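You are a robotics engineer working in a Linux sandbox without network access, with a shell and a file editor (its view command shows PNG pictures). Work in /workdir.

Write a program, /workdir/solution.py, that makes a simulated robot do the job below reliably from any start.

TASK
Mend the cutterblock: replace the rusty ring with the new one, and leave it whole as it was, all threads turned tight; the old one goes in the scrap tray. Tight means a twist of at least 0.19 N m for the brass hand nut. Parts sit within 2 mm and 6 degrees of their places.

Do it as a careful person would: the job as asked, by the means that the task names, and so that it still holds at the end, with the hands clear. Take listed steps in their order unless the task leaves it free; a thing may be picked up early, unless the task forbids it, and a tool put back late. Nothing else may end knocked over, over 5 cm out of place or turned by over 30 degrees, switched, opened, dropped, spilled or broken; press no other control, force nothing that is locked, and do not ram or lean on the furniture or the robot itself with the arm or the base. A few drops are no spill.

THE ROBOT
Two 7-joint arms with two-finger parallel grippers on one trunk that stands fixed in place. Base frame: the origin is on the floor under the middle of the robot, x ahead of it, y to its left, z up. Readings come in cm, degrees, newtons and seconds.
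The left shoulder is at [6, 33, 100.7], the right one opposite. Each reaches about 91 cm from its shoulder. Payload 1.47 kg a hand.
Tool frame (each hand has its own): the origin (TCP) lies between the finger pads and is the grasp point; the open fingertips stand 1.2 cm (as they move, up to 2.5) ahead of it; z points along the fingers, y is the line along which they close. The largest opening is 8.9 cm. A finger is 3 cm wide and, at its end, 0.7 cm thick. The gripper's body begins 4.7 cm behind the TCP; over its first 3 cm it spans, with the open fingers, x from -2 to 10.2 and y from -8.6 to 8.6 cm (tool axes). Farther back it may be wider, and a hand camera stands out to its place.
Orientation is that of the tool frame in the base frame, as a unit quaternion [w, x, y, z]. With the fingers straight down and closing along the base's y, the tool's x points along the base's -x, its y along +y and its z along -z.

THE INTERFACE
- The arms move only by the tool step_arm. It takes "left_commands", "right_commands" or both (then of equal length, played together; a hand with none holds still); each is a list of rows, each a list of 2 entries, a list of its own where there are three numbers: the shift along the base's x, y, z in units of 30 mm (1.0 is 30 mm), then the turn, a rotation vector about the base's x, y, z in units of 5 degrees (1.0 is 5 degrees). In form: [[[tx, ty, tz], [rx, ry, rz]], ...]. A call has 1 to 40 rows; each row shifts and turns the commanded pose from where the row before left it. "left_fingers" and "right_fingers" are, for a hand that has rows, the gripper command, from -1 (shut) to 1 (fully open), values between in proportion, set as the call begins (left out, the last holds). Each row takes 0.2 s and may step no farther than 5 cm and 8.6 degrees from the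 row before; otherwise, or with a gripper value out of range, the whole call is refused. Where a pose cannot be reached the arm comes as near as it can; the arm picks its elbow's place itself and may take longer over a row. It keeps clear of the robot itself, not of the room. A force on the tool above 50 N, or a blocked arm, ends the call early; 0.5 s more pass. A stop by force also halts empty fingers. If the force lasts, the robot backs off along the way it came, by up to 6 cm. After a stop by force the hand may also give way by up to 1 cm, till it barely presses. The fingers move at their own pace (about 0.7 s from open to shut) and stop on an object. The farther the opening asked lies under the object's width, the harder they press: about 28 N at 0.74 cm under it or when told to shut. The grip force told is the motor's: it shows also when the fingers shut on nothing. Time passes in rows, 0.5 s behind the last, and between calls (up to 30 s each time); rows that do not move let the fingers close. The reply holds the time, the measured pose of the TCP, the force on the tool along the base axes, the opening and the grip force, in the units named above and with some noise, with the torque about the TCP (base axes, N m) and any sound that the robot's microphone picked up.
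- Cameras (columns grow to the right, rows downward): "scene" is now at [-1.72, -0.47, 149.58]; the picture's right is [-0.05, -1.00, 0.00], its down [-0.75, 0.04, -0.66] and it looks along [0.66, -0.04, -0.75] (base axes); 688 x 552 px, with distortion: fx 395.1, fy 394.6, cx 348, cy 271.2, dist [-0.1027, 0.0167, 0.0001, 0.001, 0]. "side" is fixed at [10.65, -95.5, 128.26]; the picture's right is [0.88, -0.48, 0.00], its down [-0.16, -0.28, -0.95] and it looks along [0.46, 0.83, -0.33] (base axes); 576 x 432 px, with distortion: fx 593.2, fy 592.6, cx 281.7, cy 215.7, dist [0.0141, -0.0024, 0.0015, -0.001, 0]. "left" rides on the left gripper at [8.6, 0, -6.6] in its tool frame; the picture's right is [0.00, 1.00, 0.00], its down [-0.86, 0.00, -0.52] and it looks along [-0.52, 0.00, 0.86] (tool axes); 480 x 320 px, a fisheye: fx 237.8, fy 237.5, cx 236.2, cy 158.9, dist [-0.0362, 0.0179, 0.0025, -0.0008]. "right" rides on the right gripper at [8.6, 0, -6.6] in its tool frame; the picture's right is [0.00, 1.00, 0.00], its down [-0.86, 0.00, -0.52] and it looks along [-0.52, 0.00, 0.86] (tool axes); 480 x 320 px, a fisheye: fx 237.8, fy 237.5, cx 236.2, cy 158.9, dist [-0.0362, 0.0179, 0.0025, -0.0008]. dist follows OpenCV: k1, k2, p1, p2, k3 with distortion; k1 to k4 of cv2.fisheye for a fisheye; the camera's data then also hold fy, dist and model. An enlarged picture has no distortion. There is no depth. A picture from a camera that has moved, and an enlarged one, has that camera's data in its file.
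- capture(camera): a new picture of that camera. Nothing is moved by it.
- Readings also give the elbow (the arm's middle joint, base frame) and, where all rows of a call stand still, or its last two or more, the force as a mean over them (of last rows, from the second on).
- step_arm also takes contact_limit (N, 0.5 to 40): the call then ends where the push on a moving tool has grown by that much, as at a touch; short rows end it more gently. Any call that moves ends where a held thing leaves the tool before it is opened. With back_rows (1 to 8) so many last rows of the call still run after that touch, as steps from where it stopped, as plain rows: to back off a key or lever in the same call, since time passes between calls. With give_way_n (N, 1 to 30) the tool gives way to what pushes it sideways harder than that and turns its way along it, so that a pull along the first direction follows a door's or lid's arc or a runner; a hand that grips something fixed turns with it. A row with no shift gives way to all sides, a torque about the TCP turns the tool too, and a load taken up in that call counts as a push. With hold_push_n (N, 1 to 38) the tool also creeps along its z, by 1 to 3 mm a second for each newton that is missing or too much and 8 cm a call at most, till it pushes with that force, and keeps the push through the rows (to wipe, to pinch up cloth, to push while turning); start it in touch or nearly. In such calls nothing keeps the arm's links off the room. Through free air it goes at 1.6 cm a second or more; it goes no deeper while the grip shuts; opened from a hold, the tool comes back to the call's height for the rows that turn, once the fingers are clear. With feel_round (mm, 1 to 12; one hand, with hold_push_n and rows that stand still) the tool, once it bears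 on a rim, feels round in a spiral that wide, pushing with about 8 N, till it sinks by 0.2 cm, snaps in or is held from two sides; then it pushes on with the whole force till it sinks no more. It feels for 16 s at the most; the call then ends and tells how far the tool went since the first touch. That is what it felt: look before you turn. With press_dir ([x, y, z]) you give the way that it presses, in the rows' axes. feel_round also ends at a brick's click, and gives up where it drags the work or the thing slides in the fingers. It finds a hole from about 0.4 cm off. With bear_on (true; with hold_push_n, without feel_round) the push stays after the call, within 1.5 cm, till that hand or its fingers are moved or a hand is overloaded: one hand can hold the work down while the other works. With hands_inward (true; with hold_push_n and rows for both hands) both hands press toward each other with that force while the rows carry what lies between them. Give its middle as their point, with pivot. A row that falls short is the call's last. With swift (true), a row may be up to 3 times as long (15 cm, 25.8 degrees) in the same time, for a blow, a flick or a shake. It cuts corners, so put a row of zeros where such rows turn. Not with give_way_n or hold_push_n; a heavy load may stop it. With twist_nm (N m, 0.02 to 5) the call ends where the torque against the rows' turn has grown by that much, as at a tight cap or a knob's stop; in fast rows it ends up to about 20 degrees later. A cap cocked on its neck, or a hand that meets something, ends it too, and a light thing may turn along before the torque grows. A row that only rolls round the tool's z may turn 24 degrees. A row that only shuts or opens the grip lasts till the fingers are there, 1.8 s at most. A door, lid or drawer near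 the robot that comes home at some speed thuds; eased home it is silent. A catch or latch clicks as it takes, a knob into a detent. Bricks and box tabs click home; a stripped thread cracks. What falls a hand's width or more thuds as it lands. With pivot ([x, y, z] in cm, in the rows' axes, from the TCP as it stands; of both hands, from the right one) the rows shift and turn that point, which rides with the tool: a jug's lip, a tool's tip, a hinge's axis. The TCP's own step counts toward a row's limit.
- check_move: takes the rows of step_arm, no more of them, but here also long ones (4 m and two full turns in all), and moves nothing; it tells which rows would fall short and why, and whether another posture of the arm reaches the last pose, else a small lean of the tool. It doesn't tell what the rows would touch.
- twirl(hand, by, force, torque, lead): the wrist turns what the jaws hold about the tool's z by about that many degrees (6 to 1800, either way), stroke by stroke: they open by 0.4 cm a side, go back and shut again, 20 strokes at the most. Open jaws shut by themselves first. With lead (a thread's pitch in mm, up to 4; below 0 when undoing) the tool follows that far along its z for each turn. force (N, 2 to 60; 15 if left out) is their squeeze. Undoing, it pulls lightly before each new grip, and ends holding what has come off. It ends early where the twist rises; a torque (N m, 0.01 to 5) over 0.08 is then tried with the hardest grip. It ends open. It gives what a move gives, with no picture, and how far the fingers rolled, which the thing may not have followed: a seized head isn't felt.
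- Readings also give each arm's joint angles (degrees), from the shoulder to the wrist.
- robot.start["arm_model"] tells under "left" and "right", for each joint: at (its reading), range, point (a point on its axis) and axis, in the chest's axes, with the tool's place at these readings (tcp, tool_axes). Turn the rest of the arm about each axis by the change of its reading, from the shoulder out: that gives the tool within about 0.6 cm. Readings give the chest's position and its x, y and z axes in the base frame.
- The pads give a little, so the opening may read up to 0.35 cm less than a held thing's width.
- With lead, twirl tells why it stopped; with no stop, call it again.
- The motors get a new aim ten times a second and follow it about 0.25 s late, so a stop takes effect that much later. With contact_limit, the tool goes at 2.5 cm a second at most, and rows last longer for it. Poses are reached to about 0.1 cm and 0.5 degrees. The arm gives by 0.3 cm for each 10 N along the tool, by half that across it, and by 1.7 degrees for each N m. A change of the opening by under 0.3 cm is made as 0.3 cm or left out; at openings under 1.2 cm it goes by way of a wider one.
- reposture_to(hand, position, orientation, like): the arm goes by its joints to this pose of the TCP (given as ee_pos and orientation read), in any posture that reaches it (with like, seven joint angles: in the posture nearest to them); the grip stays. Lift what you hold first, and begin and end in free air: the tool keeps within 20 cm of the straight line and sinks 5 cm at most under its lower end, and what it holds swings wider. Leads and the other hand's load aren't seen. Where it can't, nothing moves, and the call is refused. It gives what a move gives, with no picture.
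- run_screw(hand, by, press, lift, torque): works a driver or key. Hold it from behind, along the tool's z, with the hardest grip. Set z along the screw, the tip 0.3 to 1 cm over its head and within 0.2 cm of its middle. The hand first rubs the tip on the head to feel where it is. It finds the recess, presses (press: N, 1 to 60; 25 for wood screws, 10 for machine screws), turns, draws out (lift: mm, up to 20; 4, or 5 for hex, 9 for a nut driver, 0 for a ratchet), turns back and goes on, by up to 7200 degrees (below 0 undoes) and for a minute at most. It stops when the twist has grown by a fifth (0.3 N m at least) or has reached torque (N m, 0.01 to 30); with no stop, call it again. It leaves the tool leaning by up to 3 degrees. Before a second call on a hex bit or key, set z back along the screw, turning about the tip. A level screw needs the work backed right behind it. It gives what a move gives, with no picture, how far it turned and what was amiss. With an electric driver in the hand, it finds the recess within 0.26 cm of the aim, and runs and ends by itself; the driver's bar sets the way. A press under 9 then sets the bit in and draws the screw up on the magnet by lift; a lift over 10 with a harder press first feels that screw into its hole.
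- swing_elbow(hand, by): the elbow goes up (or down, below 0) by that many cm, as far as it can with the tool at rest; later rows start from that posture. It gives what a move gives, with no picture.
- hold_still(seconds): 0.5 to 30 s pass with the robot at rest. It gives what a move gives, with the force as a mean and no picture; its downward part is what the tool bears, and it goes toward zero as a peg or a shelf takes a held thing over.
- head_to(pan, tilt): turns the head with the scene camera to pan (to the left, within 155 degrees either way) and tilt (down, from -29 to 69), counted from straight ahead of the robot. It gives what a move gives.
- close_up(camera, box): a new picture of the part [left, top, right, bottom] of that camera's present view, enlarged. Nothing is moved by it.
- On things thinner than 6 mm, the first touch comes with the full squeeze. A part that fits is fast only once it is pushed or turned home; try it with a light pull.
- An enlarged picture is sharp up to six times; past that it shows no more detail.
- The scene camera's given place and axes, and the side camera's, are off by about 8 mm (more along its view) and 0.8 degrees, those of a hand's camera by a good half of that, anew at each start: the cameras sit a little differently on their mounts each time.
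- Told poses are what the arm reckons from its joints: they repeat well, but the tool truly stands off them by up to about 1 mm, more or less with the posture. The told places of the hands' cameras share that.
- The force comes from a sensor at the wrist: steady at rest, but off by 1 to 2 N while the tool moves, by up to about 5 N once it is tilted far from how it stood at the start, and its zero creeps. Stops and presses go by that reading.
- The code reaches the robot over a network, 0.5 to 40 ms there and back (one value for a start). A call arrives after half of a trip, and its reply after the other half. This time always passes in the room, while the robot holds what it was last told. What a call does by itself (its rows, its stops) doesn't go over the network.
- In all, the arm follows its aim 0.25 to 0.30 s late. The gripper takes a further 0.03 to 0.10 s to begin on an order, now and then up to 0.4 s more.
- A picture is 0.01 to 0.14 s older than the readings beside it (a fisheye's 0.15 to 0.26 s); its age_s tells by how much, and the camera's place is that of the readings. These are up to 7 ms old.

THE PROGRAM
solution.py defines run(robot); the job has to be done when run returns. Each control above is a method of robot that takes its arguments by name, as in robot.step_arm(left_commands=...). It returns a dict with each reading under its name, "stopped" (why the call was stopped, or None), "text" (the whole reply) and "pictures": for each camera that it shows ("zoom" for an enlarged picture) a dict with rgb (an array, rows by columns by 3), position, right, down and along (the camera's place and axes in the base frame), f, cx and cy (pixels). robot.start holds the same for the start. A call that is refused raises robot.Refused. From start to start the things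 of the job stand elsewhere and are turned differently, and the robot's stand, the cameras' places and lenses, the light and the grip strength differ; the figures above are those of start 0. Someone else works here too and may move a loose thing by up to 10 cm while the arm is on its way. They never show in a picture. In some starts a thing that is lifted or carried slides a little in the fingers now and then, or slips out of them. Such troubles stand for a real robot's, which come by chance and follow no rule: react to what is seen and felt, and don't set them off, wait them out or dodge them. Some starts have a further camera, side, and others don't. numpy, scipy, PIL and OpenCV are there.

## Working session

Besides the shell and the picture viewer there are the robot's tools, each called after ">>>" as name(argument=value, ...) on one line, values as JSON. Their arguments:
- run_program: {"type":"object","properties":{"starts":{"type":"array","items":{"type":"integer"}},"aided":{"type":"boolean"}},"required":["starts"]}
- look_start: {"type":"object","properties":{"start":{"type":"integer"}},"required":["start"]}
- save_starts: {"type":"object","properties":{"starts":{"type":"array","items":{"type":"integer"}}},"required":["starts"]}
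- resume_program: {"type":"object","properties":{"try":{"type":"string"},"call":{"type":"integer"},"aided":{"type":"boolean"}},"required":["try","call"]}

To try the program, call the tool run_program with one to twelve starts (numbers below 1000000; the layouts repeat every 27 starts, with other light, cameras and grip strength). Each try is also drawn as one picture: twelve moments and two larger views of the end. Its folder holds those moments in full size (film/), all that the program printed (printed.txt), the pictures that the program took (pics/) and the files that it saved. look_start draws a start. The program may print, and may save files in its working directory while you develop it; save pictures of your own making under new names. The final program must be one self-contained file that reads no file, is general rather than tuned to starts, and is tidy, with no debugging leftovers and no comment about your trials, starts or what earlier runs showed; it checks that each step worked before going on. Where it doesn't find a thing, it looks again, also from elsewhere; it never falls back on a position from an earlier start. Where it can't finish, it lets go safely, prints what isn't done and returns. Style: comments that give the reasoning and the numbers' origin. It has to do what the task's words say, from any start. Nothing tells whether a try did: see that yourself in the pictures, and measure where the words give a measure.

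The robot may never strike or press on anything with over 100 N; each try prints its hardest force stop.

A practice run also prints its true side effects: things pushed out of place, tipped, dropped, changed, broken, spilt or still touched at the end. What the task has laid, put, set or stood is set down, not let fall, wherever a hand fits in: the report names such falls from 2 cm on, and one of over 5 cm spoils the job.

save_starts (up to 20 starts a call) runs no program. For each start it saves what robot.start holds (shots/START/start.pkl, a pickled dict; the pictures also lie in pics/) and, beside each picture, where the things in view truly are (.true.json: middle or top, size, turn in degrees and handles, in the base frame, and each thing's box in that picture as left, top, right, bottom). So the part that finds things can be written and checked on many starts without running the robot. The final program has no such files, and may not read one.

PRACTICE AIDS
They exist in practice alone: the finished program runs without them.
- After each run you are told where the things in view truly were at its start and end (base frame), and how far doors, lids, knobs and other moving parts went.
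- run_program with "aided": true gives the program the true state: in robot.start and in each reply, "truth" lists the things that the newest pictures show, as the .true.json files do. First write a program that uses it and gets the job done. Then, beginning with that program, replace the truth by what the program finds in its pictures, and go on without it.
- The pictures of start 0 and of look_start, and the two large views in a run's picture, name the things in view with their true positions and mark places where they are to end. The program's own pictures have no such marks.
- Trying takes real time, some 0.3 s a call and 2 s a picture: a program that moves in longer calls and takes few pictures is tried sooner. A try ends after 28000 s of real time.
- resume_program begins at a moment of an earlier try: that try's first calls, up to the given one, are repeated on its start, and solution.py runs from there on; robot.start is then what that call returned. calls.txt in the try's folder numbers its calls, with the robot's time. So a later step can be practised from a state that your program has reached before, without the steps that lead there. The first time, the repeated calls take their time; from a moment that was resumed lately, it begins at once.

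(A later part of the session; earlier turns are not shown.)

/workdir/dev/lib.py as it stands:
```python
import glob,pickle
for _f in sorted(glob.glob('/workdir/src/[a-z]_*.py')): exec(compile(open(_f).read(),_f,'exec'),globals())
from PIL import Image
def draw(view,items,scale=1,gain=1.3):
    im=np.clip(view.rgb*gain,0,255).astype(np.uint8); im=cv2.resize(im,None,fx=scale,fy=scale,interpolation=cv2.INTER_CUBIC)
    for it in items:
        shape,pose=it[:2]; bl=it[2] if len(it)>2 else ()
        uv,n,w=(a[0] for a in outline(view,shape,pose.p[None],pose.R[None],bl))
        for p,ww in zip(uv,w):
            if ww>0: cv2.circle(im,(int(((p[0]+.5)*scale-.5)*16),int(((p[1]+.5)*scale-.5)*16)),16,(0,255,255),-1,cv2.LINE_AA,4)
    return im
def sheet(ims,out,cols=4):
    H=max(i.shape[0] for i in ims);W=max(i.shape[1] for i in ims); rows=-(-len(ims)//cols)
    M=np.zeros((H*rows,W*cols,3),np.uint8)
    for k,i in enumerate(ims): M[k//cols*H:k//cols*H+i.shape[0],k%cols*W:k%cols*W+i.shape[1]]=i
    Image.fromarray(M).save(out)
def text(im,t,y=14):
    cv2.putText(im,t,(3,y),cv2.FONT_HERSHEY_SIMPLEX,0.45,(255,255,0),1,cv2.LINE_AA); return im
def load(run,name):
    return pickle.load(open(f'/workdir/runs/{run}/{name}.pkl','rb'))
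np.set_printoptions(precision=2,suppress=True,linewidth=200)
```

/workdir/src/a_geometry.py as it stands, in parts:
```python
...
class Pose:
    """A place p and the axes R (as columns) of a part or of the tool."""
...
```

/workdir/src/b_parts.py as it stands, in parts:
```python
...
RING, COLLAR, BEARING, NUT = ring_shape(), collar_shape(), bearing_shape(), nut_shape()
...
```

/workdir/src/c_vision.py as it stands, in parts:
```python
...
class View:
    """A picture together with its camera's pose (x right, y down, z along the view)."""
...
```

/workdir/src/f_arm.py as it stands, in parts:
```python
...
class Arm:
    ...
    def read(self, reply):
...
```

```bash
    def sight_tray(self, view):
        """Fits the tray in a wide view; gives the places that want a better look, or None on success."""
        patches = list(self.bench.likely_trays(view)[:1])
        for place in patches:
            pose, quality = fit_box(view, TRAY, place, 2.4, self.bench.column())
            corners = pose.apply(lattice([-1, 1], [-1, 1], [1]) * np.r_[TRAY_HALF - 1, TRAY_TOP])
            if quality > 0.8 and view.shows(corners).all():
                self.bench.tray = pose
                return None
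        return patches

    def find_tray(self, places):
        for view in self.sweep(places):
            glimpsed = self.sight_tray(view)
            if glimpsed is None:
                return
            places += glimpsed
        raise Stuck("the scrap tray is nowhere to be seen")

    def withdraw(self):
        """Takes the hand up and back to the left, clear of the bench and of the head's view."""
        return self.arm.posed(self.arm.shoulder + (42, 4, 5), 180)

    def survey(self):
        """Finds the stand, the tray and the new ring; gives the nut and the new ring."""
        right = Arm(self.robot, "right")
        aside = right.shoulder + (22, -9, 7) - right.pose.p     # there it hides nothing and is out of the way
        count = int(np.linalg.norm(aside) / 4.5) + 1
        right.play([right.pose.shifted(aside * (n + 1) / count) for n in range(count)])
        # A posture with the elbow straight over the arm and every joint far from its ends.
        ready = self.withdraw()
        self.arm.read(self.robot.reposture_to(
            hand="left", position=list(ready.p), like=[-5, 5, 0, 90, 0, 85, 0],
            orientation=list(np.roll(Rotation.from_matrix(ready.R).as_quat(), 1))))
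        for pan in (5, 30, -20):
            self.robot.head_to(pan=pan, tilt=47)
            scene = View(self.robot.capture(camera="scene")["pictures"]["scene"])
            scene.learn_bench(lattice(np.arange(55, 85), np.arange(-30, 30), [self.bench.z]))
            for place in self.bench.likely_stands(scene)[:2]:
                nut = self.measure_stand(scene, place)
                if nut:
                    return nut, self.take_stock(scene)
        raise Stuck("the cutterblock is nowhere to be seen")

    def measure_stand(self, scene, place):
        """Looks at the nut from four sides and touches it: that gives its place and the camera's on the hand."""
        bench, arm = self.bench, self.arm
        nut = Part("nut", NUT, [BRASS], level(place + UP * (NUT_TOP - NUT.half)))
        bench.stand, bench.base = level(place), nut
        bench.note(scene)
        sightings = []
        for winding in (50, 60, 180, 300):
            first = not sightings
            self.go(self.overlook(nut.pose.p, winding) if first else arm.posed(nut.pose.p + UP * 4.6, winding),
                    opening=FULLY_OPEN)
            if first:
                wide = self.eye.wide(bench)
            # The head camera's errors come to 4 cm at this distance, the hand camera's to 1.
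            view = self.eye.close(nut.pose.p, 7 if first else 3.6)
            places, step = around(view, nut.pose.p, *((5.4, range(-3, 4)) if first else (2.0, (-0.7, 0, 0.7))))
            nut.pose, quality = fit([view], NUT, places, step, UPRIGHT, LEVEL)
            if quality < GOOD_FIT or not nut.has_its_colour(view, nut.pose):
                return None
            sightings.append((view, nut.pose))
        top = calibrate(sightings)[1].p + UP * NUT.half
        above = arm.posed(top + UP * (tips_ahead(0) + 1.3), arm.winding)
        self.go(above, opening=0)
        touched = arm.feel(above.raised(-3), step=0.15)
        top[2] = arm.pose.p[2] - tips_ahead(0)
        self.go(above)
        for view, _ in sightings:
            view.correct(None)
        mount, nut.pose = calibrate(sightings, top[2] - NUT.half)
        if not touched or min(score([view], NUT, nut.pose) for view, _ in sightings) < GOOD_FIT:
            return None
        self.eye.mount, bench.z = mount, top[2] - NUT_TOP
        wide.correct(mount)
        bench.stand = level(at_height(nut.pose.p, bench.z))
        bench.stand = level(bench.stand.p, fit_box(wide, PLATE, bench.stand.p, 0, bench.column())[0].yaw)
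        # Now that the stand's place is known, the head's picture can be laid over the map more truly.
        scene.camera = scene.camera.shifted(bench.stand.p - place)
        bench.bare[:] = False
        bench.note(scene)
        bench.note(wide)
        return nut

    def take_stock(self, scene):
        """Finds the tray and the new ring, before anything is taken apart."""
        bench = self.bench
        self.find_tray(list(bench.likely_trays(scene)[:1]))
        new = Part("new ring", RING, [GREY])
        patches = list(bench.likely_parts(scene)) or [bench.stand.p - 10 * OUT]
        new.last_seen = min(patches, key=lambda place: apart(place, (bench.stand.p + bench.tray.p) / 2))
        self.find(new)
        bench.parts.append(new)
        return new
E
cat > src/i_job.py <<'E'

# ---------------------------------------------------------------- the job

STROKE = WINDINGS[1] - WINDINGS[0]
TIGHT = 0.30            # N m: well over the 0.19 asked, and about what the nut had before


class Job(Worker):
    """Takes the cutterblock apart down to the rusty ring and builds it up again."""

    def __init__(self, robot):
        super().__init__(robot)
        self.to_do = ["take the cutterblock apart", "put the rusty ring in the scrap tray",
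                      "put the new ring and the other parts on", "tighten the nut"]

    def persist(self, step, *arguments):
        """Repeats a step after a trouble; each step starts from whatever state it finds."""
        for _ in range(8):
            try:
                return step(*arguments)
            except Trouble as trouble:
                print("Trying again:", trouble)
                self.back_off()
        raise Stuck("the same step failed again and again")

    def back_off(self):
        """Draws the hand straight up into free air; empty jaws open first."""
        if not self.held and self.arm.width < FULLY_OPEN - 1:
            self.arm.grip(self.arm.width + FINGER_ROOM if self.arm.width > 3 else 5.5)
        try:
            self.feel(self.plan.clear_above(self.arm.pose, self.hand()), step=0.4, limit=12)
        except Trouble as trouble:
            print("While backing off,", trouble)

    def clasp(self, part):
        """Shuts the jaws on a part that is between them."""
        self.arm.grip(0)
        if not self.jaws_hold(part):
            self.arm.grip(2 * part.shape.radius + FINGER_ROOM)
            raise Trouble("the jaws didn't close on the " + part.name)

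    def take_up(self, part, pose):
        """Notes that the jaws have the part, which was at that pose; they centre it between them."""
        self.grip = self.arm.pose.inverse() @ pose
        self.grip.p[1] = 0
        self.held, part.pose = part, None

    def release(self):
        part, self.held = self.held, None
        part.pose = self.arm.pose @ self.grip
        part.last_seen = part.pose.p
        self.arm.grip(2 * part.shape.radius + FINGER_ROOM)
        self.go(self.plan.clear_above(self.arm.pose, self.hand(), 3.5))

    def reach_round(self, part, lean=0, either_face=False):
        """Brings the open jaws round a part, after a last look from just over it."""
        opening = 2 * part.shape.radius + FINGER_ROOM
        for _ in range(5):
            if part.pose is None:
                self.find(part)
            tool, hover = self.plan.grasp(part, lean, either_face)
            self.travel(hover, opening)
            if not self.inspect(part):
                self.lose(part)
                continue
            tool, hover = self.plan.grasp(part, lean, either_face)
            if apart(hover.p, self.arm.pose.p) < 1.5 and hover.angle_to(self.arm.pose) < 25:
                self.go(at_level(tool, max(hover.p[2], self.arm.pose.p[2])))
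                if self.feel(tool, step=0.4, limit=6):
                    raise Trouble("the fingers met something at the " + part.name)
                return
        raise Trouble("the " + part.name + " doesn't stay in sight")

    def lose(self, part):
        """A part isn't where it should be; if that was on the spindle, the stand may have been moved."""
        was_on_stand = self.on_spindle(part.pose.p)
        part.pose = None

    def pick(self, part, lean=0, either_face=False):
        self.reach_round(part, lean, either_face)
        self.clasp(part)
        self.take_up(part, part.pose)
        self.lift_clear()

    def lift_clear(self):
        # A ring's weight and its rubbing on the spindle come to about 5 N.
        if self.feel(self.plan.clear_above(self.arm.pose, self.hand(), 2.0), step=0.5, limit=12):
            part = self.held
            self.feel(self.arm.pose.raised(-0.3))
            self.release()
            raise Trouble("the " + part.name + " caught on something")

    def measure_grip(self, view=None):
        """Sees how the part sits in the jaws: it may have slid or tipped between the pads."""
        shape, tool = self.held.shape, self.arm.pose
        view = view or self.eye.close((tool @ self.grip).p, shape.radius + 1)
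        places = tool.apply(self.grip.p + lattice(span(1.2, 0.15), [0], span(0.9, 0.15)))
        axes = np.array([tool.R @ turn(SIDE, a) @ self.grip.R for a in span(30, 6)])
        pose, quality = fit([view], shape, places, 0.15, axes, ANYHOW)
        if quality > GOOD_FIT:
            self.grip = tool.inverse() @ pose
        return quality > GOOD_FIT

    def lower_onto(self, tool):
        """Lowers the held part till it touches, about at that tool pose, and lets go."""
        early = self.feel(tool.raised(0.7), step=0.4, limit=5)
        if early and self.arm.pose.p[2] > tool.p[2] + 1.0:
            raise Trouble("something is in the way under the " + self.held.name)
        if not early and not self.feel(tool.raised(-1.2), limit=5):
            raise Trouble("there is nothing under the " + self.held.name)
        self.release()

    def set_down(self, rests=(0,)):
        """Sets the held part down on a free place, as nearly upright as its grip allows."""
        part = self.held
        square = abs(grip_lean(self.grip)) < 15
        for rest in rests:
            for spot in self.plan.spots(9 if square else 15):
                for tool in islice(self.plan.placings(part, self.grip, spot, [rest]), 4):
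                    hover = self.plan.clear_above(tool, self.hand(), 6)
                    if self.plan.can_get_to(tool, hover, self.hand()):
                        self.travel(hover)
                        self.eye.wide(self.bench, loaded=True)
                        if self.bench.room()[cell_of(spot)] < 4.5:
                            raise Trouble("the place for the " + part.name + " is no longer free")
                        return self.lower_onto(tool)
        raise Trouble("there is no place for the " + part.name)

    def park(self, part):
        """Takes a part off the spindle and lays it aside. One that fell onto the bench may stay there."""
        if not self.held:
            if part.pose is None:
                self.find(part)
            if not self.on_spindle(part.pose.p) and self.bench.outside_tray(part.pose.p) > 0:
                return
            self.pick(part, either_face=True)
        self.set_down((0, 180, 90))

    def fetch(self, part, lean=0, either_face=False):
        """Gets a part into the hand at that lean, by setting it down and taking it anew as often as needed.

        One that lies far off is brought nearer. One that lies upside down is
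        stood on its edge, and from there laid on its underside.
        """
        for _ in range(5):
            if not self.held:
                self.pick(part, lean, either_face)
            if abs(wrap(grip_lean(self.grip) - lean, 180 if either_face else 360)) < 8:
                return
            self.measure_grip()
            self.set_down((0, 180, 90) if either_face else (0, 90, 180))
        raise Trouble("the " + part.name + " can't be held as needed")

    def round_nut(self, nut, winding):
        """Rolls the open jaws to the start of a stroke, sees how high the nut is by now and grips it."""
        if apart(self.arm.pose.p, nut.pose.p) > 0.5 or self.arm.pose.p[2] > nut.pose.p[2] + 2.3:
            self.reach_round(nut)
        self.arm.grip(2 * NUT.radius + FINGER_ROOM)
        self.arm.roll(winding - self.arm.winding)
        if not self.inspect(nut):
            raise Trouble("the nut isn't between the jaws")
        self.go(self.arm.posed(nut.pose.p + UP * (tips_ahead(2 * NUT.radius) - NUT.half), winding))
        self.clasp(nut)

    def thread_holds(self):
        """A light pull: a nut on its thread stops the hand, a free one comes along."""
        start = self.arm.pose
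        return self.arm.feel(start.raised(0.7), limit=6) and self.arm.pose.p[2] < start.p[2] + 0.4

    def unscrew(self, nut):
        for _ in range(14):
            self.round_nut(nut, WINDINGS[0])
            grip = self.arm.pose.inverse() @ nut.pose
            self.arm.roll(STROKE, rise=STROKE / 360 * PITCH)
            nut.pose = self.arm.pose @ grip
            # Off its thread the nut would only balance on the tip, so it is tried before each new grip.
            if nut.pose.p[2] > self.nut_height + THREAD - 0.3 and not self.thread_holds():
                self.take_up(nut, self.arm.pose @ grip)
                return
        raise Stuck("the nut doesn't come off")

    def is_rusty(self, ring):
        self.travel(self.plan.clear_above(self.over_stack(), self.hand()), FULLY_OPEN)
        view = self.eye.close(ring.pose.p, RING.radius + 1)
        return ring.shares(view, ring.pose)[[RUST, RED]].sum() > 0.4

    def uncover(self, part, name, shape, colours):
        """The part is about to come off: the one beneath it becomes the base."""
        height = part.pose.p[2] - part.shape.below - shape.half
        self.bench.base = Part(name, shape, colours, level(at_height(self.bench.stand.p, height)))
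        self.bench.parts.append(part)
        return self.bench.base

    def dismantle(self, nut):
        """Lays the parts aside down to the rusty ring; gives them, from the top, and that ring."""
        self.nut_height = nut.pose.p[2]
        part = self.uncover(nut, "bearing", BEARING, [RED, RUST])
        part.pose = part.pose.raised(-0.1)      # the nut's foot is that much longer than it looks
        self.persist(self.unscrew, nut)
        self.persist(self.park, nut)
        removed = [nut]
        # The leaflet's order: nut, bearing, collar, then the six rings.
        for beneath in [("collar", COLLAR, [GREY])] + [("ring", RING, [GREY])] * 6:
            rusty = part.shape is RING and self.persist(self.is_rusty, part)
            following = self.uncover(part, *beneath)
            if rusty:
                part.name, part.colours = "rusty ring", [RUST, RED]
                return removed, part
            self.persist(self.park, part)
            removed.append(part)
            part = following
        raise Stuck("no ring is rusty")

    def in_tray(self, ring):
        return self.bench.outside_tray(ring.pose.p) < -RING.radius and ring.pose.p[2] < self.bench.z + 1.7

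    def tray_placings(self, ring, grip):
        return self.plan.placings(ring, grip, self.bench.tray.p + UP * TRAY_FLOOR, [0, 180])

    def scrap(self, ring):
        if not self.held:
            self.find_tray([self.bench.tray.p])
            if ring.pose is None:
                self.find(ring)
            if self.in_tray(ring):
                return
        # A far tray is reached only by a leaning hand, and the ring has to be taken with that lean.
        if not self.held or not any(self.tray_placings(ring, self.grip)):
            lean = next((lean for lean in range(0, 56, 5) if any(
                self.plan.arm.reaches(tool.raised(6), 1.5)
                for tool in self.tray_placings(ring, self.plan.grips_flat(ring, lean)))), None)
            if lean is None:
                raise Stuck("the scrap tray is out of reach")
            self.fetch(ring, lean, either_face=True)
        self.measure_grip()
        for tool in islice(self.tray_placings(ring, self.grip), 8):
            hover = self.plan.clear_above(tool, self.hand(), 4.5)
            if self.plan.can_get_to(tool, hover, self.hand()):
                break
        else:
            self.set_down((0, 180, 90))
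            raise Trouble("the rusty ring can't be laid in the tray with this grip")
        self.travel(hover)
        view = self.eye.wide(self.bench, loaded=True)
        tray = self.bench.tray
        if score([view], TRAY, refine([view], TRAY, tray, ON_A_PLANE, (), (0.4, 0.2))) < 0.6:
            self.find_tray([tray.p])
            raise Trouble("the scrap tray has been moved")
        self.lower_onto(tool)
        if not self.inspect(ring):
            ring.pose = None
        if ring.pose is None or not self.in_tray(ring):
            raise Trouble("the rusty ring doesn't lie in the tray")

    def measure_base(self, view):
        """Sees the part that the held one is to sit on, past the held one."""
        base, held = self.bench.base, self.held.shape
        blockers = self.bench.spindle() + [(self.arm.pose @ self.grip, held.radius + 0.05, -held.below, held.above)]
        places, step = around(view, base.pose.p, 0.7)
        pose, quality = fit([view], base.shape, places, step, base.pose.R[None], ON_A_PLANE, blockers)
        if quality < GOOD_FIT:
            raise Trouble("the " + base.name + " isn't seen on the spindle")
        base.pose = pose
        self.bench.stand = Pose(at_height(pose.p, self.bench.z), self.bench.stand.R)

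    def over_seat(self, part):
        """The tool pose that holds the part level over the spindle, turned to the dogs beneath."""
        place = self.bench.stand.p + UP * (SPINDLE_TOP + part.shape.below + 1.1)
        if part.shape in (RING, COLLAR):
            yaws = self.bench.base.pose.yaw - (SLOT_ANGLE if part.shape is RING else 0) + np.array([0, 180])
            tools = [level(place, yaw) @ self.grip.inverse() for yaw in yaws]
            return min(tools, key=lambda tool: abs(self.arm.stance(tool)[6] - 180))
        winding = WINDINGS[1] if part.shape is NUT else np.clip(self.arm.winding, *WINDINGS)
        return Pose(place, (self.arm.posed(place, winding) @ self.grip).aligned(UP).R) @ self.grip.inverse()

    def line_up(self, part):
        """Holds the part over the spindle and corrects by pictures that show both."""
        self.travel(self.over_seat(part))
        for _ in range(4):
            view = self.eye.close([(self.arm.pose @ self.grip).p, self.bench.base.pose.p], RING.radius + 0.3)
            seen = self.measure_grip(view)
            nominal = self.plan.grips_flat(part, 0)
            if not seen or abs(grip_lean(self.grip)) > 8 or np.linalg.norm(self.grip.p - nominal.p) > 0.7:
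                self.set_down((0, 90, 180))
                raise Trouble("the " + part.name + " has slid in the fingers")
            self.measure_base(view)
            before, tool = self.arm.pose, self.over_seat(part)
            self.go(tool)
            if np.linalg.norm(tool.p - before.p) < 0.3 and tool.angle_to(before) < 4:
                return tool
        raise Trouble("the " + part.name + " can't be lined up with the spindle")

    def is_seated(self, part):
        return (part.pose is not None and self.on_spindle(part.pose.p) and part.pose.tilt < 4
                and abs(part.pose.p[2] - self.seat(part)) < DOG_HEIGHT / 2)

    def put_on(self, part):
        if not self.held and part.pose is None:
            self.find(part)
        if not self.is_seated(part):
            self.fetch(part)
            tool = self.line_up(part)
            seated = tool.raised(self.seat(part) - (tool @ self.grip).p[2])
            if not self.feel(seated.raised(0.8), step=0.25, limit=6):
                self.feel(seated.raised(-0.4), limit=6)
            if self.arm.pose.p[2] > seated.p[2] + DOG_HEIGHT / 2:
                raise Trouble("the " + part.name + " stops short of its seat")
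            self.release()
            if not self.inspect(part):
                part.pose = None
            if not self.is_seated(part):
                raise Trouble("the " + part.name + " doesn't sit on its seat")
        self.bench.parts.remove(part)
        self.bench.base = part

    def start_thread(self, nut):
        self.fetch(nut)
        tool = self.line_up(nut)
        if not self.feel(tool.raised(-2.0), limit=5):
            raise Trouble("the nut doesn't meet the spindle")
        self.arm.roll(WINDINGS[0] - self.arm.winding, hold_push_n=4)
        self.check_hold()
        pose = self.arm.pose @ self.grip
        if not self.thread_holds():
            raise Trouble("the nut didn't take the thread")
        self.held, nut.pose = None, level(pose.p)

    def tighten(self, nut):
        for _ in range(14):
            self.round_nut(nut, WINDINGS[1])
            grip, idle = self.arm.pose.inverse() @ nut.pose, self.arm.torque[2]
            # Fast rows overrun a stop by 20 degrees, so the last 0.7 mm are turned slowly.
            fast = np.clip((nut.pose.p[2] - self.nut_height - 0.07) / PITCH * 360, 0, STROKE)
            free = all(self.arm.roll(-degrees, rate, -degrees / 360 * PITCH, twist_nm=0.1)
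                       for degrees, rate in ((fast, 24), (STROKE - fast, 8)) if degrees > 1)
            while not free and abs(self.arm.torque[2] - idle) < TIGHT and self.arm.winding > WINDINGS[0] - 10:
                self.arm.roll(-3)
            nut.pose = self.arm.pose @ grip
            if abs(self.arm.torque[2] - idle) >= TIGHT:
                self.take_up(nut, nut.pose)
                self.release()
                if not self.inspect(nut) or abs(nut.pose.p[2] - self.nut_height) > DOG_HEIGHT / 2:
                    raise Stuck("the nut is tight before it is down in its place")
                return
        raise Stuck("the nut doesn't get tight")

    def do(self):
        nut, new = self.persist(self.survey)
        removed, rusty = self.dismantle(nut)
        self.to_do.pop(0)
        self.persist(self.scrap, rusty)
        self.to_do.pop(0)
        for part in [new] + removed[:0:-1]:
            self.persist(self.put_on, part)
        self.persist(self.start_thread, nut)
        self.to_do.pop(0)
        self.persist(self.tighten, nut)
        self.to_do.pop(0)
        self.travel(self.withdraw())


def run(robot):
    job = Job(robot)
    try:
        job.do()
    except Stuck as problem:
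        print("Stopped:", problem, "- not done:", "; ".join(job.to_do))
E
python3 - <<'E'
s=open('/workdir/src/i_job.py').read()
s=s.replace("self.go(at_level(tool, max(hover.p[2], self.arm.pose.p[2])))","self.go(hover)")
s=s.replace("self.plan.arm.reaches","self.arm.reaches")
open('/workdir/src/i_job.py','w').write(s)
s=open('/workdir/src/g_plans.py').read()
s=s.replace('''    def grasps(self, part, lean):''','''    def grips_flat(self, part, lean):
        shift = 0 if lean == 0 else 0.6 if lean < 15 else 0.95 if lean < 30 else 1.25
        shape = part.shape
        depth = min(shape.half, shape.below - UNDER_TIPS, 1.55 - shift)
        return Pose([-shift, 0, tips_ahead(2 * shape.radius) - depth], turn(SIDE, -lean) @ DOWN)

    def grasps(self, part, lean):''')
open('/workdir/src/g_plans.py','w').write(s)
E
cat > dev/wrapper.py <<'E'

# ================= development wrapper =================
import time as _time, pickle as _pickle, traceback as _tb, builtins as _bi, base64 as _b64, zlib as _zl
_LOG=open('log.txt','w'); _S=dict(n=0,t=0,truth=None,pic=None,fits=[],job=None,cpu=0,notes=[])
np.set_printoptions(precision=2,suppress=True,linewidth=250)
def log(*a): _bi.print(*a,file=_LOG); _LOG.flush()
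def print(*a): log('!!!!',*a); _S['notes'].append('[%d %.0fs] '%(_S['n'],_S['t'])+' '.join(str(x) for x in a))
class _Robot:
    def __init__(s,r): s.r=r; s.start=r.start; s.Refused=r.Refused
    def __getattr__(s,name):
        f=getattr(s.r,name)
        def call(**k):
            _S['n']+=1
            try: rep=f(**k)
            except s.r.Refused as e:
                log(_S['n'],name,'REFUSED',e); raise
            _S['t']=rep.get('time_s',_S['t'])
            if rep.get('truth') and rep.get('pictures'): _S['truth']=rep['truth']
            if name in('capture','close_up'):
                _S['pic']=_S['n']; log('   #%d'%_S['n'],name,k.get('camera'),np.round(k.get('box',[])))
            elif name=='check_move':
                if 'would fall short' in ' '.join(rep): log('   #%d check_move SHORT'%_S['n'],rep['text'][:200].replace('\n',' | '))
            elif name!='hold_still' and 'left_ee_pos' in rep:
                o={a:(round(b,2) if isinstance(b,float) else b) for a,b in k.items() if 'commands' not in a and a not in('position','orientation','like','hand')}
                log('   #%d %.0fs'%(_S['n'],_S['t']),name if name!='step_arm' else len(k.get('left_commands',[])),o or '',rep['left_ee_pos'],'F',rep['left_ft_force'],'T',rep['left_wrist_torque'],'w',rep['left_gripper_width'],'J',[int(j) for j in rep['left_joint angles']],('STOP '+rep['stopped']) if rep['stopped'] else '',*[(a,b) for a,b in rep.items() if 'sound' in a or 'heard' in a or 'microphone' in a])
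            return rep
        return call
_NAMES={id(RING):'ring',id(COLLAR):'collar',id(BEARING):'bearing',id(NUT):'nut'}
def _true(shape,pose):
    n=_NAMES[id(shape)]; T=[t for t in _S['truth'] or [] if 'centre' in t and t['name'].split()[-1]==n]
    if not T: return None
    off=pose.axis*{'ring':0.2,'nut':-0.25}.get(n,0)
    t=min(T,key=lambda t:np.linalg.norm(t['centre']-off-pose.p))
    return t,pose.p+off-t['centre'],wrap(pose.yaw+(SLOT_ANGLE if n=='ring' else 0)-t['yaw'],shape.period or 1e-3)
_fit=fit; _View=View.__init__
def _vinit(s,p,c=None): _View(s,p,c); s.number=_S['pic']
View.__init__=_vinit
def fit(views,shape,places,step,axes,doubt,blockers=(),either_face=False):
    t0=_time.process_time(); pose,q=_fit(views,shape,places,step,axes,doubt,blockers,either_face); tr=_true(shape,pose); who=_tb.extract_stack()[-2].name
    log('      fit',who,_NAMES[id(shape)],'q %.2f'%q,pose.p,'yaw %.1f tilt %.1f'%(pose.yaw,pose.tilt),*(('| err',tr[1],'yaw %.1f'%tr[2],'true tilt',tr[0]['tilt'],tr[0]['name']) if tr else ()),'(%.1fs)'%(_time.process_time()-t0))
    v=views[-1]; tool=_S['job'].arm.pose
    _S['fits'].append(dict(pic=v.number,data={k:x for k,x in v.data.items() if k!='rgb'},camera=(v.camera.p,v.camera.R),shape=_NAMES[id(shape)],pose=(pose.p,pose.R),q=q,who=who,truth=tr and tr[0],tool=(tool.p,tool.R),tone=v.bench_tone,blockers=[((b[0].p,b[0].R),)+tuple(b[1:]) for b in blockers]))
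    return pose,q
_fit_box=fit_box
def fit_box(view,shape,centre,reach,blockers=()):
    pose,q=_fit_box(view,shape,centre,reach,blockers); log('      fit_box q %.2f'%q,pose.p,'yaw %.0f'%pose.yaw,[(t.get('top'),t['yaw']) for t in _S['truth'] or [] if 'tray' in t['name'] and 'top' in t] if shape is TRAY else 'plate'); return pose,q
def _trace(cls,name):
    f=getattr(cls,name)
    def g(s,*a,**k):
        log(name.upper(),*[x.name if isinstance(x,Part) else x for x in a if isinstance(x,(Part,int,float,tuple))],'(cpu %.0f)'%_time.process_time())
        return f(s,*a,**k)
    setattr(cls,name,g)
for _n in 'survey find find_tray unscrew park pick set_down scrap put_on line_up start_thread tighten back_off'.split():
    if hasattr(Job,_n): _trace(Job,_n)
def _dump(job):
    sh={id(RING):'RING',id(COLLAR):'COLLAR',id(BEARING):'BEARING',id(NUT):'NUT'}
    import io
    class P(_pickle.Pickler):
        def persistent_id(s,o):
            if id(o) in sh: return sh[id(o)]
            if isinstance(o,_Robot): return 'robot'
            if isinstance(o,type) and globals().get(o.__name__) is o and o.__module__==Job.__module__: return o.__name__
    b=io.BytesIO(); lens=job.eye.lens; keep=lens.log; lens.log=None; rgb=lens.rgb; lens.rgb=lens.data['rgb']=np.zeros_like(rgb)
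    P(b,2).dump(job); lens.log=keep; return _zl.compress(b.getvalue())
def _undump(blob,robot):
    import io
    class U(_pickle.Unpickler):
        def persistent_load(s,i): return robot if i=='robot' else globals()[i]
    return U(io.BytesIO(_zl.decompress(blob))).load()
_persist=Job.persist
def _p(s,step,*a):
    s.args=a; open('state_%03d.bin'%_S['n'],'wb').write(_dump(s)); log('== state',_S['n']); return _persist(s,step,*a)
Job.persist=_p
_init=Job.__init__
def _i(s,r): _init(s,r); _S['job']=s
Job.__init__=_i
_run=run
def run(robot):
    t0=_time.time(); r=_Robot(robot)
    try:
        if 'STATE' in globals():
            _S['n']=STATE_CALL; job=_S['job']=_undump(_b64.b64decode(STATE),r); job.arm.rest(); experiment(job)
        elif 'experiment' in globals(): experiment(Job(r))
        else: _run(r)
    except Exception:
        log(_tb.format_exc()); _S['notes'].append(_tb.format_exc()[-500:])
    _pickle.dump(_S['fits'],open('fits.pkl','wb'))
    for n in _S['notes']: _bi.print(n[:500])
    _bi.print('calls',_S['n'],'robot %.0f s real %.0f s cpu %.0f s'%(_S['t'],_time.time()-t0,_time.process_time()),'left:',_S['job'].to_do)
E
cat > dev/build.py <<'E'
"""build.py [final] | [experiment.py [run call]]"""
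import glob,sys,base64
s=''.join(open(f).read()+('' if i==-1 else '\n') for i,f in enumerate(sorted(glob.glob('/workdir/src/[a-z]_*.py'))))
import re
s=re.sub(r'\n{4,}','\n\n\n',s).rstrip()+'\n'
s=re.sub(r'\n+# -------','\n\n\n# -------',s)
a=sys.argv[1:]
if a!=['final']:
    s+=open('/workdir/dev/wrapper.py').read()
    if a: s+='\n'+open(a[0]).read()
    if len(a)>1: s+='\nSTATE_CALL=%d\nSTATE=%r\n'%(int(a[2]),base64.b64encode(open('/workdir/runs/%s/state_%03d.bin'%(a[1],int(a[2])),'rb').read()))
open('/workdir/solution.py','w').write(s); compile(s,'solution.py','exec'); print(len(s.splitlines()),'lines')
E
python3 dev/build.py; python3 -m pyflakes solution.py 2>&1 | head
```

```text
1806 lines
python3.13: No module named pyflakes
```

>>> run_program(starts=[0], aided=true)

```text
start 0: the program ran to its end; ended at 140 s after 54 calls; force stops 0; side effects: none; picture: runs/014_start0/film.png
truly, at the start (base frame, cm): ring middle [69.5, 17.0, 77.1], turned -70.0 degrees; ring middle [69.5, 17.0, 78.5], turned -50.0 degrees; ring middle [69.5, 17.0, 79.9], turned -30.0 degrees; ring middle [69.5, 17.0, 81.3], turned -10.0 degrees; ring middle [60.5, 2.2, 74.9], turned 75.0 degrees; ring middle [69.5, 17.0, 84.1], turned 30.0 degrees; top collar middle [69.5, 17.0, 85.2], turned 50.0 degrees; guide bearing middle [69.5, 17.0, 86.5], turned -90.0 degrees; brass hand nut middle [69.5, 17.0, 88.1], turned -90.0 degrees; rusty ring middle [69.5, 17.0, 82.7], turned 10.0 degrees; scrap tray top [63.0, -11.3, 74.4], turned -111.0 degrees; scrap tray middle [63.0, -11.3, 75.2], turned -111.0 degrees
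truly, at the end (base frame, cm): ring middle [69.5, 17.0, 77.1], turned -70.0 degrees; ring middle [69.5, 17.0, 78.5], turned -50.0 degrees; ring middle [69.5, 17.0, 79.9], turned -30.0 degrees; ring middle [69.5, 17.0, 81.3], turned -10.0 degrees; ring middle [60.5, 2.2, 74.9], turned 75.0 degrees; ring middle [69.5, 17.0, 84.1], turned 30.0 degrees; top collar middle [69.5, 17.0, 85.2], turned 50.0 degrees; guide bearing middle [69.5, 17.0, 86.5], turned -90.0 degrees; brass hand nut middle [69.5, 17.0, 88.1], turned -90.0 degrees; rusty ring middle [69.5, 17.0, 82.7], turned 10.0 degrees; scrap tray top [63.0, -11.3, 74.4], turned -111.0 degrees; scrap tray middle [63.0, -11.3, 75.2], turned -111.0 degrees; setting stand middle [69.5, 17.0, 81.2], turned -90.0 degrees; leaflet middle [92.5, 0.8, 87.3], turned -98.0 degrees; grooved post middle [58.5, -55.5, 82.3], turned -90.0 degrees; grooved post middle [58.5, -60.5, 82.3], turned 0.0 degrees
[54 140s] Stopped: the scrap tray is nowhere to be seen - not done: take the cutterblock apart; put the rusty ring in the scrap tray; put the new ring and the other parts on; tighten the nut
calls 54 robot 140 s real 99 s cpu 15 s left: ['take the cutterblock apart', 'put the rusty ring in the scrap tray', 'put the new ring and the other parts on', 'tighten the nut']
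```

```bash
cd /workdir; wc -l src/*; cut -c1-230 runs/014_start0/log.txt | head -70; cat > dev/views.py <<'E'
"""views.py run [pic numbers...] : the program's pictures with the fitted outlines"""
import sys,os,json
exec(open('/workdir/dev/lib.py').read())
SH=dict(ring=RING,collar=COLLAR,bearing=BEARING,nut=NUT)
def fits(run): return pickle.load(open(f'/workdir/runs/{run}/fits.pkl','rb'))
def picfile(run,n): return glob.glob(f'/workdir/runs/{run}/pics/{n:03d}_*.png')[0]
def view_of(run,f):
    v=View(dict(f['data'],rgb=np.array(Image.open(picfile(run,f['pic'])).convert('RGB')))); v.camera=Pose(*f['camera']); v.bench_tone=f['tone']; return v
def blockers_of(f): return [(Pose(*b[0]),)+b[1:] for b in f['blockers']]
if __name__=='__main__':
    run=sys.argv[1]; F=fits(run); ims=[]
    nums=[int(a) for a in sys.argv[2:]] or sorted({f['pic'] for f in F})
    for n in nums:
        fs=[f for f in F if f['pic']==n]
        if fs:
            im=draw(view_of(run,fs[0]),[(SH[f['shape']],Pose(*f['pose']),blockers_of(f)) for f in fs],1,1.2)
            t='%d '%n+' '.join('%s %.2f'%(f['shape'],f['q']) for f in fs)
        else: im=np.array(Image.open(picfile(run,n)).convert('RGB')); t=str(n)
        k=min(1,(480 if len(nums)<=12 else 320)/max(im.shape[:2])); ims.append(text(cv2.resize(im,None,fx=k,fy=k,interpolation=cv2.INTER_AREA),t))
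    sheet(ims,'/tmp/a.png',min(len(ims),4 if len(nums)<=12 else 6))
E
ls runs/014_start0/pics | grep png | tr '\n' ' '
```

```text
  127 src/a_geometry.py
  160 src/b_parts.py
  213 src/c_vision.py
   90 src/d_finding.py
  166 src/e_bench.py
  185 src/f_arm.py
  144 src/g_plans.py
  260 src/h_looking.py
  367 src/i_job.py
 1712 total
== state 0
SURVEY (cpu 1)
   #1 2s 0  [34.93, 17.9, 111.15] F [0.2, -0.2, -0.3] T [0.03, 0.02, 0.0] w 8.88 J [68, -34, -28, 119, -15, 91, -135] 
   #2 6s reposture_to  [47.97, 37.01, 105.71] F [-0.1, 0.1, -0.1] T [-0.02, -0.02, 0.0] w 8.88 J [-3, -11, -1, 114, 0, 77, 0] 
   #3 7s head_to {'pan': 5, 'tilt': 47} [47.95, 36.98, 105.71] F [0.2, 0.1, -0.2] T [-0.02, 0.02, 0.0] w 8.88 J [-3, -11, -1, 114, 0, 77, 0] 
   #4 capture scene []
   #5 13s 21 {'left_fingers': 1.0} [69.02, 21.6, 100.92] F [-0.1, 0.0, 0.1] T [0.01, 0.0, 0.0] w 8.88 J [3, 36, 12, 59, -7, 84, -126] 
   #7 capture left []
   #9 close_up left [145.  79. 264. 198.]
      fit measure_stand nut q 0.93 [70.24 17.54 87.59] yaw -0.1 tilt 0.0 | err [ 0.74  0.54 -0.76] yaw -0.1 true tilt 0 brass hand nut (0.7s)
   #10 17s 4 {'left_fingers': 1.0} [70.27, 17.51, 92.15] F [0.3, -0.2, -0.1] T [0.03, 0.04, 0.01] w 8.88 J [6, 42, 11, 63, -8, 74, -116] 
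   #12 close_up left [189. 143. 283. 237.]
      fit measure_stand nut q 0.92 [70.16 17.63 87.54] yaw -0.0 tilt 0.0 | err [ 0.66  0.63 -0.81] yaw -0.0 true tilt 0 brass hand nut (0.3s)
   #13 22s 17 {'left_fingers': 1.0} [70.07, 17.65, 92.23] F [0.2, -0.1, 0.2] T [0.01, 0.03, 0.01] w 8.88 J [18, 41, -8, 65, 5, 73, -2] 
   #15 close_up left [180. 123. 295. 238.]
      fit measure_stand nut q 0.96 [68.77 17.55 87.52] yaw 0.1 tilt 0.0 | err [-0.73  0.55 -0.83] yaw 0.1 true tilt 0 brass hand nut (0.3s)
   #16 27s 16 {'left_fingers': 1.0} [68.73, 17.55, 92.0] F [0.3, -0.3, -0.1] T [0.05, 0.04, 0.0] w 8.88 J [31, 40, -27, 71, 18, 72, 111] 
   #18 close_up left [176. 127. 290. 242.]
      fit measure_stand nut q 0.97 [69.55 16.32 87.47] yaw 0.1 tilt 0.0 | err [ 0.05 -0.68 -0.88] yaw 0.1 true tilt 0 brass hand nut (0.2s)
   #19 30s 2 {'left_fingers': -1.0} [69.52, 17.14, 91.81] F [0.1, -0.6, 0.1] T [0.08, 0.01, 0.0] w 0.0 J [30, 43, -27, 67, 18, 74, 110] 
   #20 32s 21 {'contact_limit': 5.0} [69.53, 17.13, 91.45] F [-0.2, -0.1, 1.0] T [0.02, 0.01, 0.0] w 0.0 J [30, 43, -26, 67, 18, 73, 110] STOP stopped in row 6 (left hand): the force on the tool changed by as much as was asked; th
   #21 32s 2  [69.48, 17.23, 91.8] F [0.1, 0.1, 0.0] T [-0.01, 0.02, 0.0] w 0.0 J [30, 42, -27, 67, 18, 74, 111] 
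      fit_box q 0.62 [69.45 17.18 74.  ] yaw 91 plate
FIND_TRAY (cpu 4)
   #22 36s 13 {'left_fingers': 1.0} [58.34, -3.84, 101.02] F [0.3, -0.1, 0.0] T [0.01, 0.03, 0.0] w 8.88 J [47, 37, -22, 59, 13, 84, 123] 
   #24 capture left []
      fit_box q 0.99 [ 62.57 -11.07  74.  ] yaw 70 [([63.0, -11.3, 74.4], -111.0)]
   #25 46s 39 {'left_fingers': 1.0} [54.33, -8.9, 101.03] F [0.3, -0.1, 0.0] T [0.02, 0.04, 0.0] w 8.88 J [29, 37, 20, 58, -12, 85, -124] 
   #27 capture left []
      fit_box q 0.94 [ 62.59 -11.36  74.  ] yaw 69 [([63.0, -11.3, 74.4], -111.0)]
   #28 56s 39 {'left_fingers': 1.0} [58.38, -3.45, 101.02] F [0.1, -0.2, -0.1] T [0.03, 0.01, 0.01] w 8.88 J [48, 37, -23, 59, 14, 85, 123] 
   #30 capture left []
      fit_box q 0.98 [ 62.52 -11.06  74.  ] yaw 69 [([63.0, -11.3, 74.4], -111.0)]
   #31 67s 39 {'left_fingers': 1.0} [54.59, -8.9, 100.97] F [0.3, 0.0, 0.1] T [0.0, 0.04, 0.0] w 8.88 J [28, 38, 22, 57, -14, 86, -123] 
   #33 capture left []
      fit_box q 0.94 [ 62.57 -11.36  74.  ] yaw 69 [([63.0, -11.3, 74.4], -111.0)]
   #34 77s 39 {'left_fingers': 1.0} [58.32, -3.5, 100.98] F [-0.2, 0.0, 0.0] T [-0.01, -0.05, 0.0] w 8.88 J [47, 37, -21, 59, 12, 85, 124] 
   #36 capture left []
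      fit_box q 0.98 [ 62.9  -10.81  74.  ] yaw 73 [([63.0, -11.3, 74.4], -111.0)]
   #37 88s 39 {'left_fingers': 1.0} [54.6, -8.52, 100.94] F [0.0, -0.1, 0.0] T [0.02, -0.01, 0.0] w 8.88 J [28, 37, 21, 59, -12, 85, -124] 
   #39 capture left []
      fit_box q 0.95 [ 62.62 -11.34  74.  ] yaw 69 [([63.0, -11.3, 74.4], -111.0)]
   #40 98s 39 {'left_fingers': 1.0} [58.32, -3.83, 101.01] F [0.0, 0.1, -0.1] T [-0.02, 0.01, -0.01] w 8.88 J [47, 37, -22, 59, 13, 84, 124] 
   #42 capture left []
      fit_box q 0.99 [ 62.86 -10.85  74.  ] yaw 73 [([63.0, -11.3, 74.4], -111.0)]
   #43 108s 39 {'left_fingers': 1.0} [54.58, -8.95, 100.98] F [0.3, 0.1, -0.1] T [-0.02, 0.04, 0.0] w 8.88 J [29, 38, 20, 57, -12, 85, -124] 
   #45 capture left []
      fit_box q 0.95 [ 62.63 -11.36  74.  ] yaw 70 [([63.0, -11.3, 74.4], -111.0)]
   #46 118s 39 {'left_fingers': 1.0} [58.32, -3.46, 100.98] F [0.1, 0.1, -0.1] T [-0.02, 0.01, -0.01] w 8.88 J [48, 37, -23, 59, 14, 85, 123] 
   #48 capture left []
      fit_box q 0.97 [ 62.89 -10.76  74.  ] yaw 73 [([63.0, -11.3, 74.4], -111.0)]
   #49 129s 39 {'left_fingers': 1.0} [54.62, -8.95, 101.02] F [0.0, 0.2, -0.2] T [-0.03, -0.01, 0.0] w 8.88 J [28, 38, 22, 57, -13, 86, -123] 
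   #51 capture left []
      fit_box q 0.93 [ 62.61 -11.36  74.  ] yaw 69 [([63.0, -11.3, 74.4], -111.0)]
   #52 139s 39 {'left_fingers': 1.0} [58.33, -3.51, 100.94] F [0.0, 0.1, 0.0] T [-0.01, 0.0, 0.0] w 8.88 J [47, 37, -21, 60, 12, 84, 124] 
   #54 capture left []
      fit_box q 0.96 [ 62.87 -10.69  74.  ] yaw 72 [([63.0, -11.3, 74.4], -111.0)]
!!!! Stopped: the scrap tray is nowhere to be seen - not done: take the cutterblock apart; put the rusty ring in the scrap tray; put the new ring and the other parts on; tighten the nut
000_left.png 000_right.png 000_scene.png 000_side.png 005_scene.png 009_left.png 011_zoom.png 015_zoom.png 019_zoom.png 023_zoom.png 030_left.png 034_left.png 038_left.png 042_left.png 046_left.png 050_left.png 054_left.png 058_left.png 062_left.png 066_left.png 070_left.png 
```

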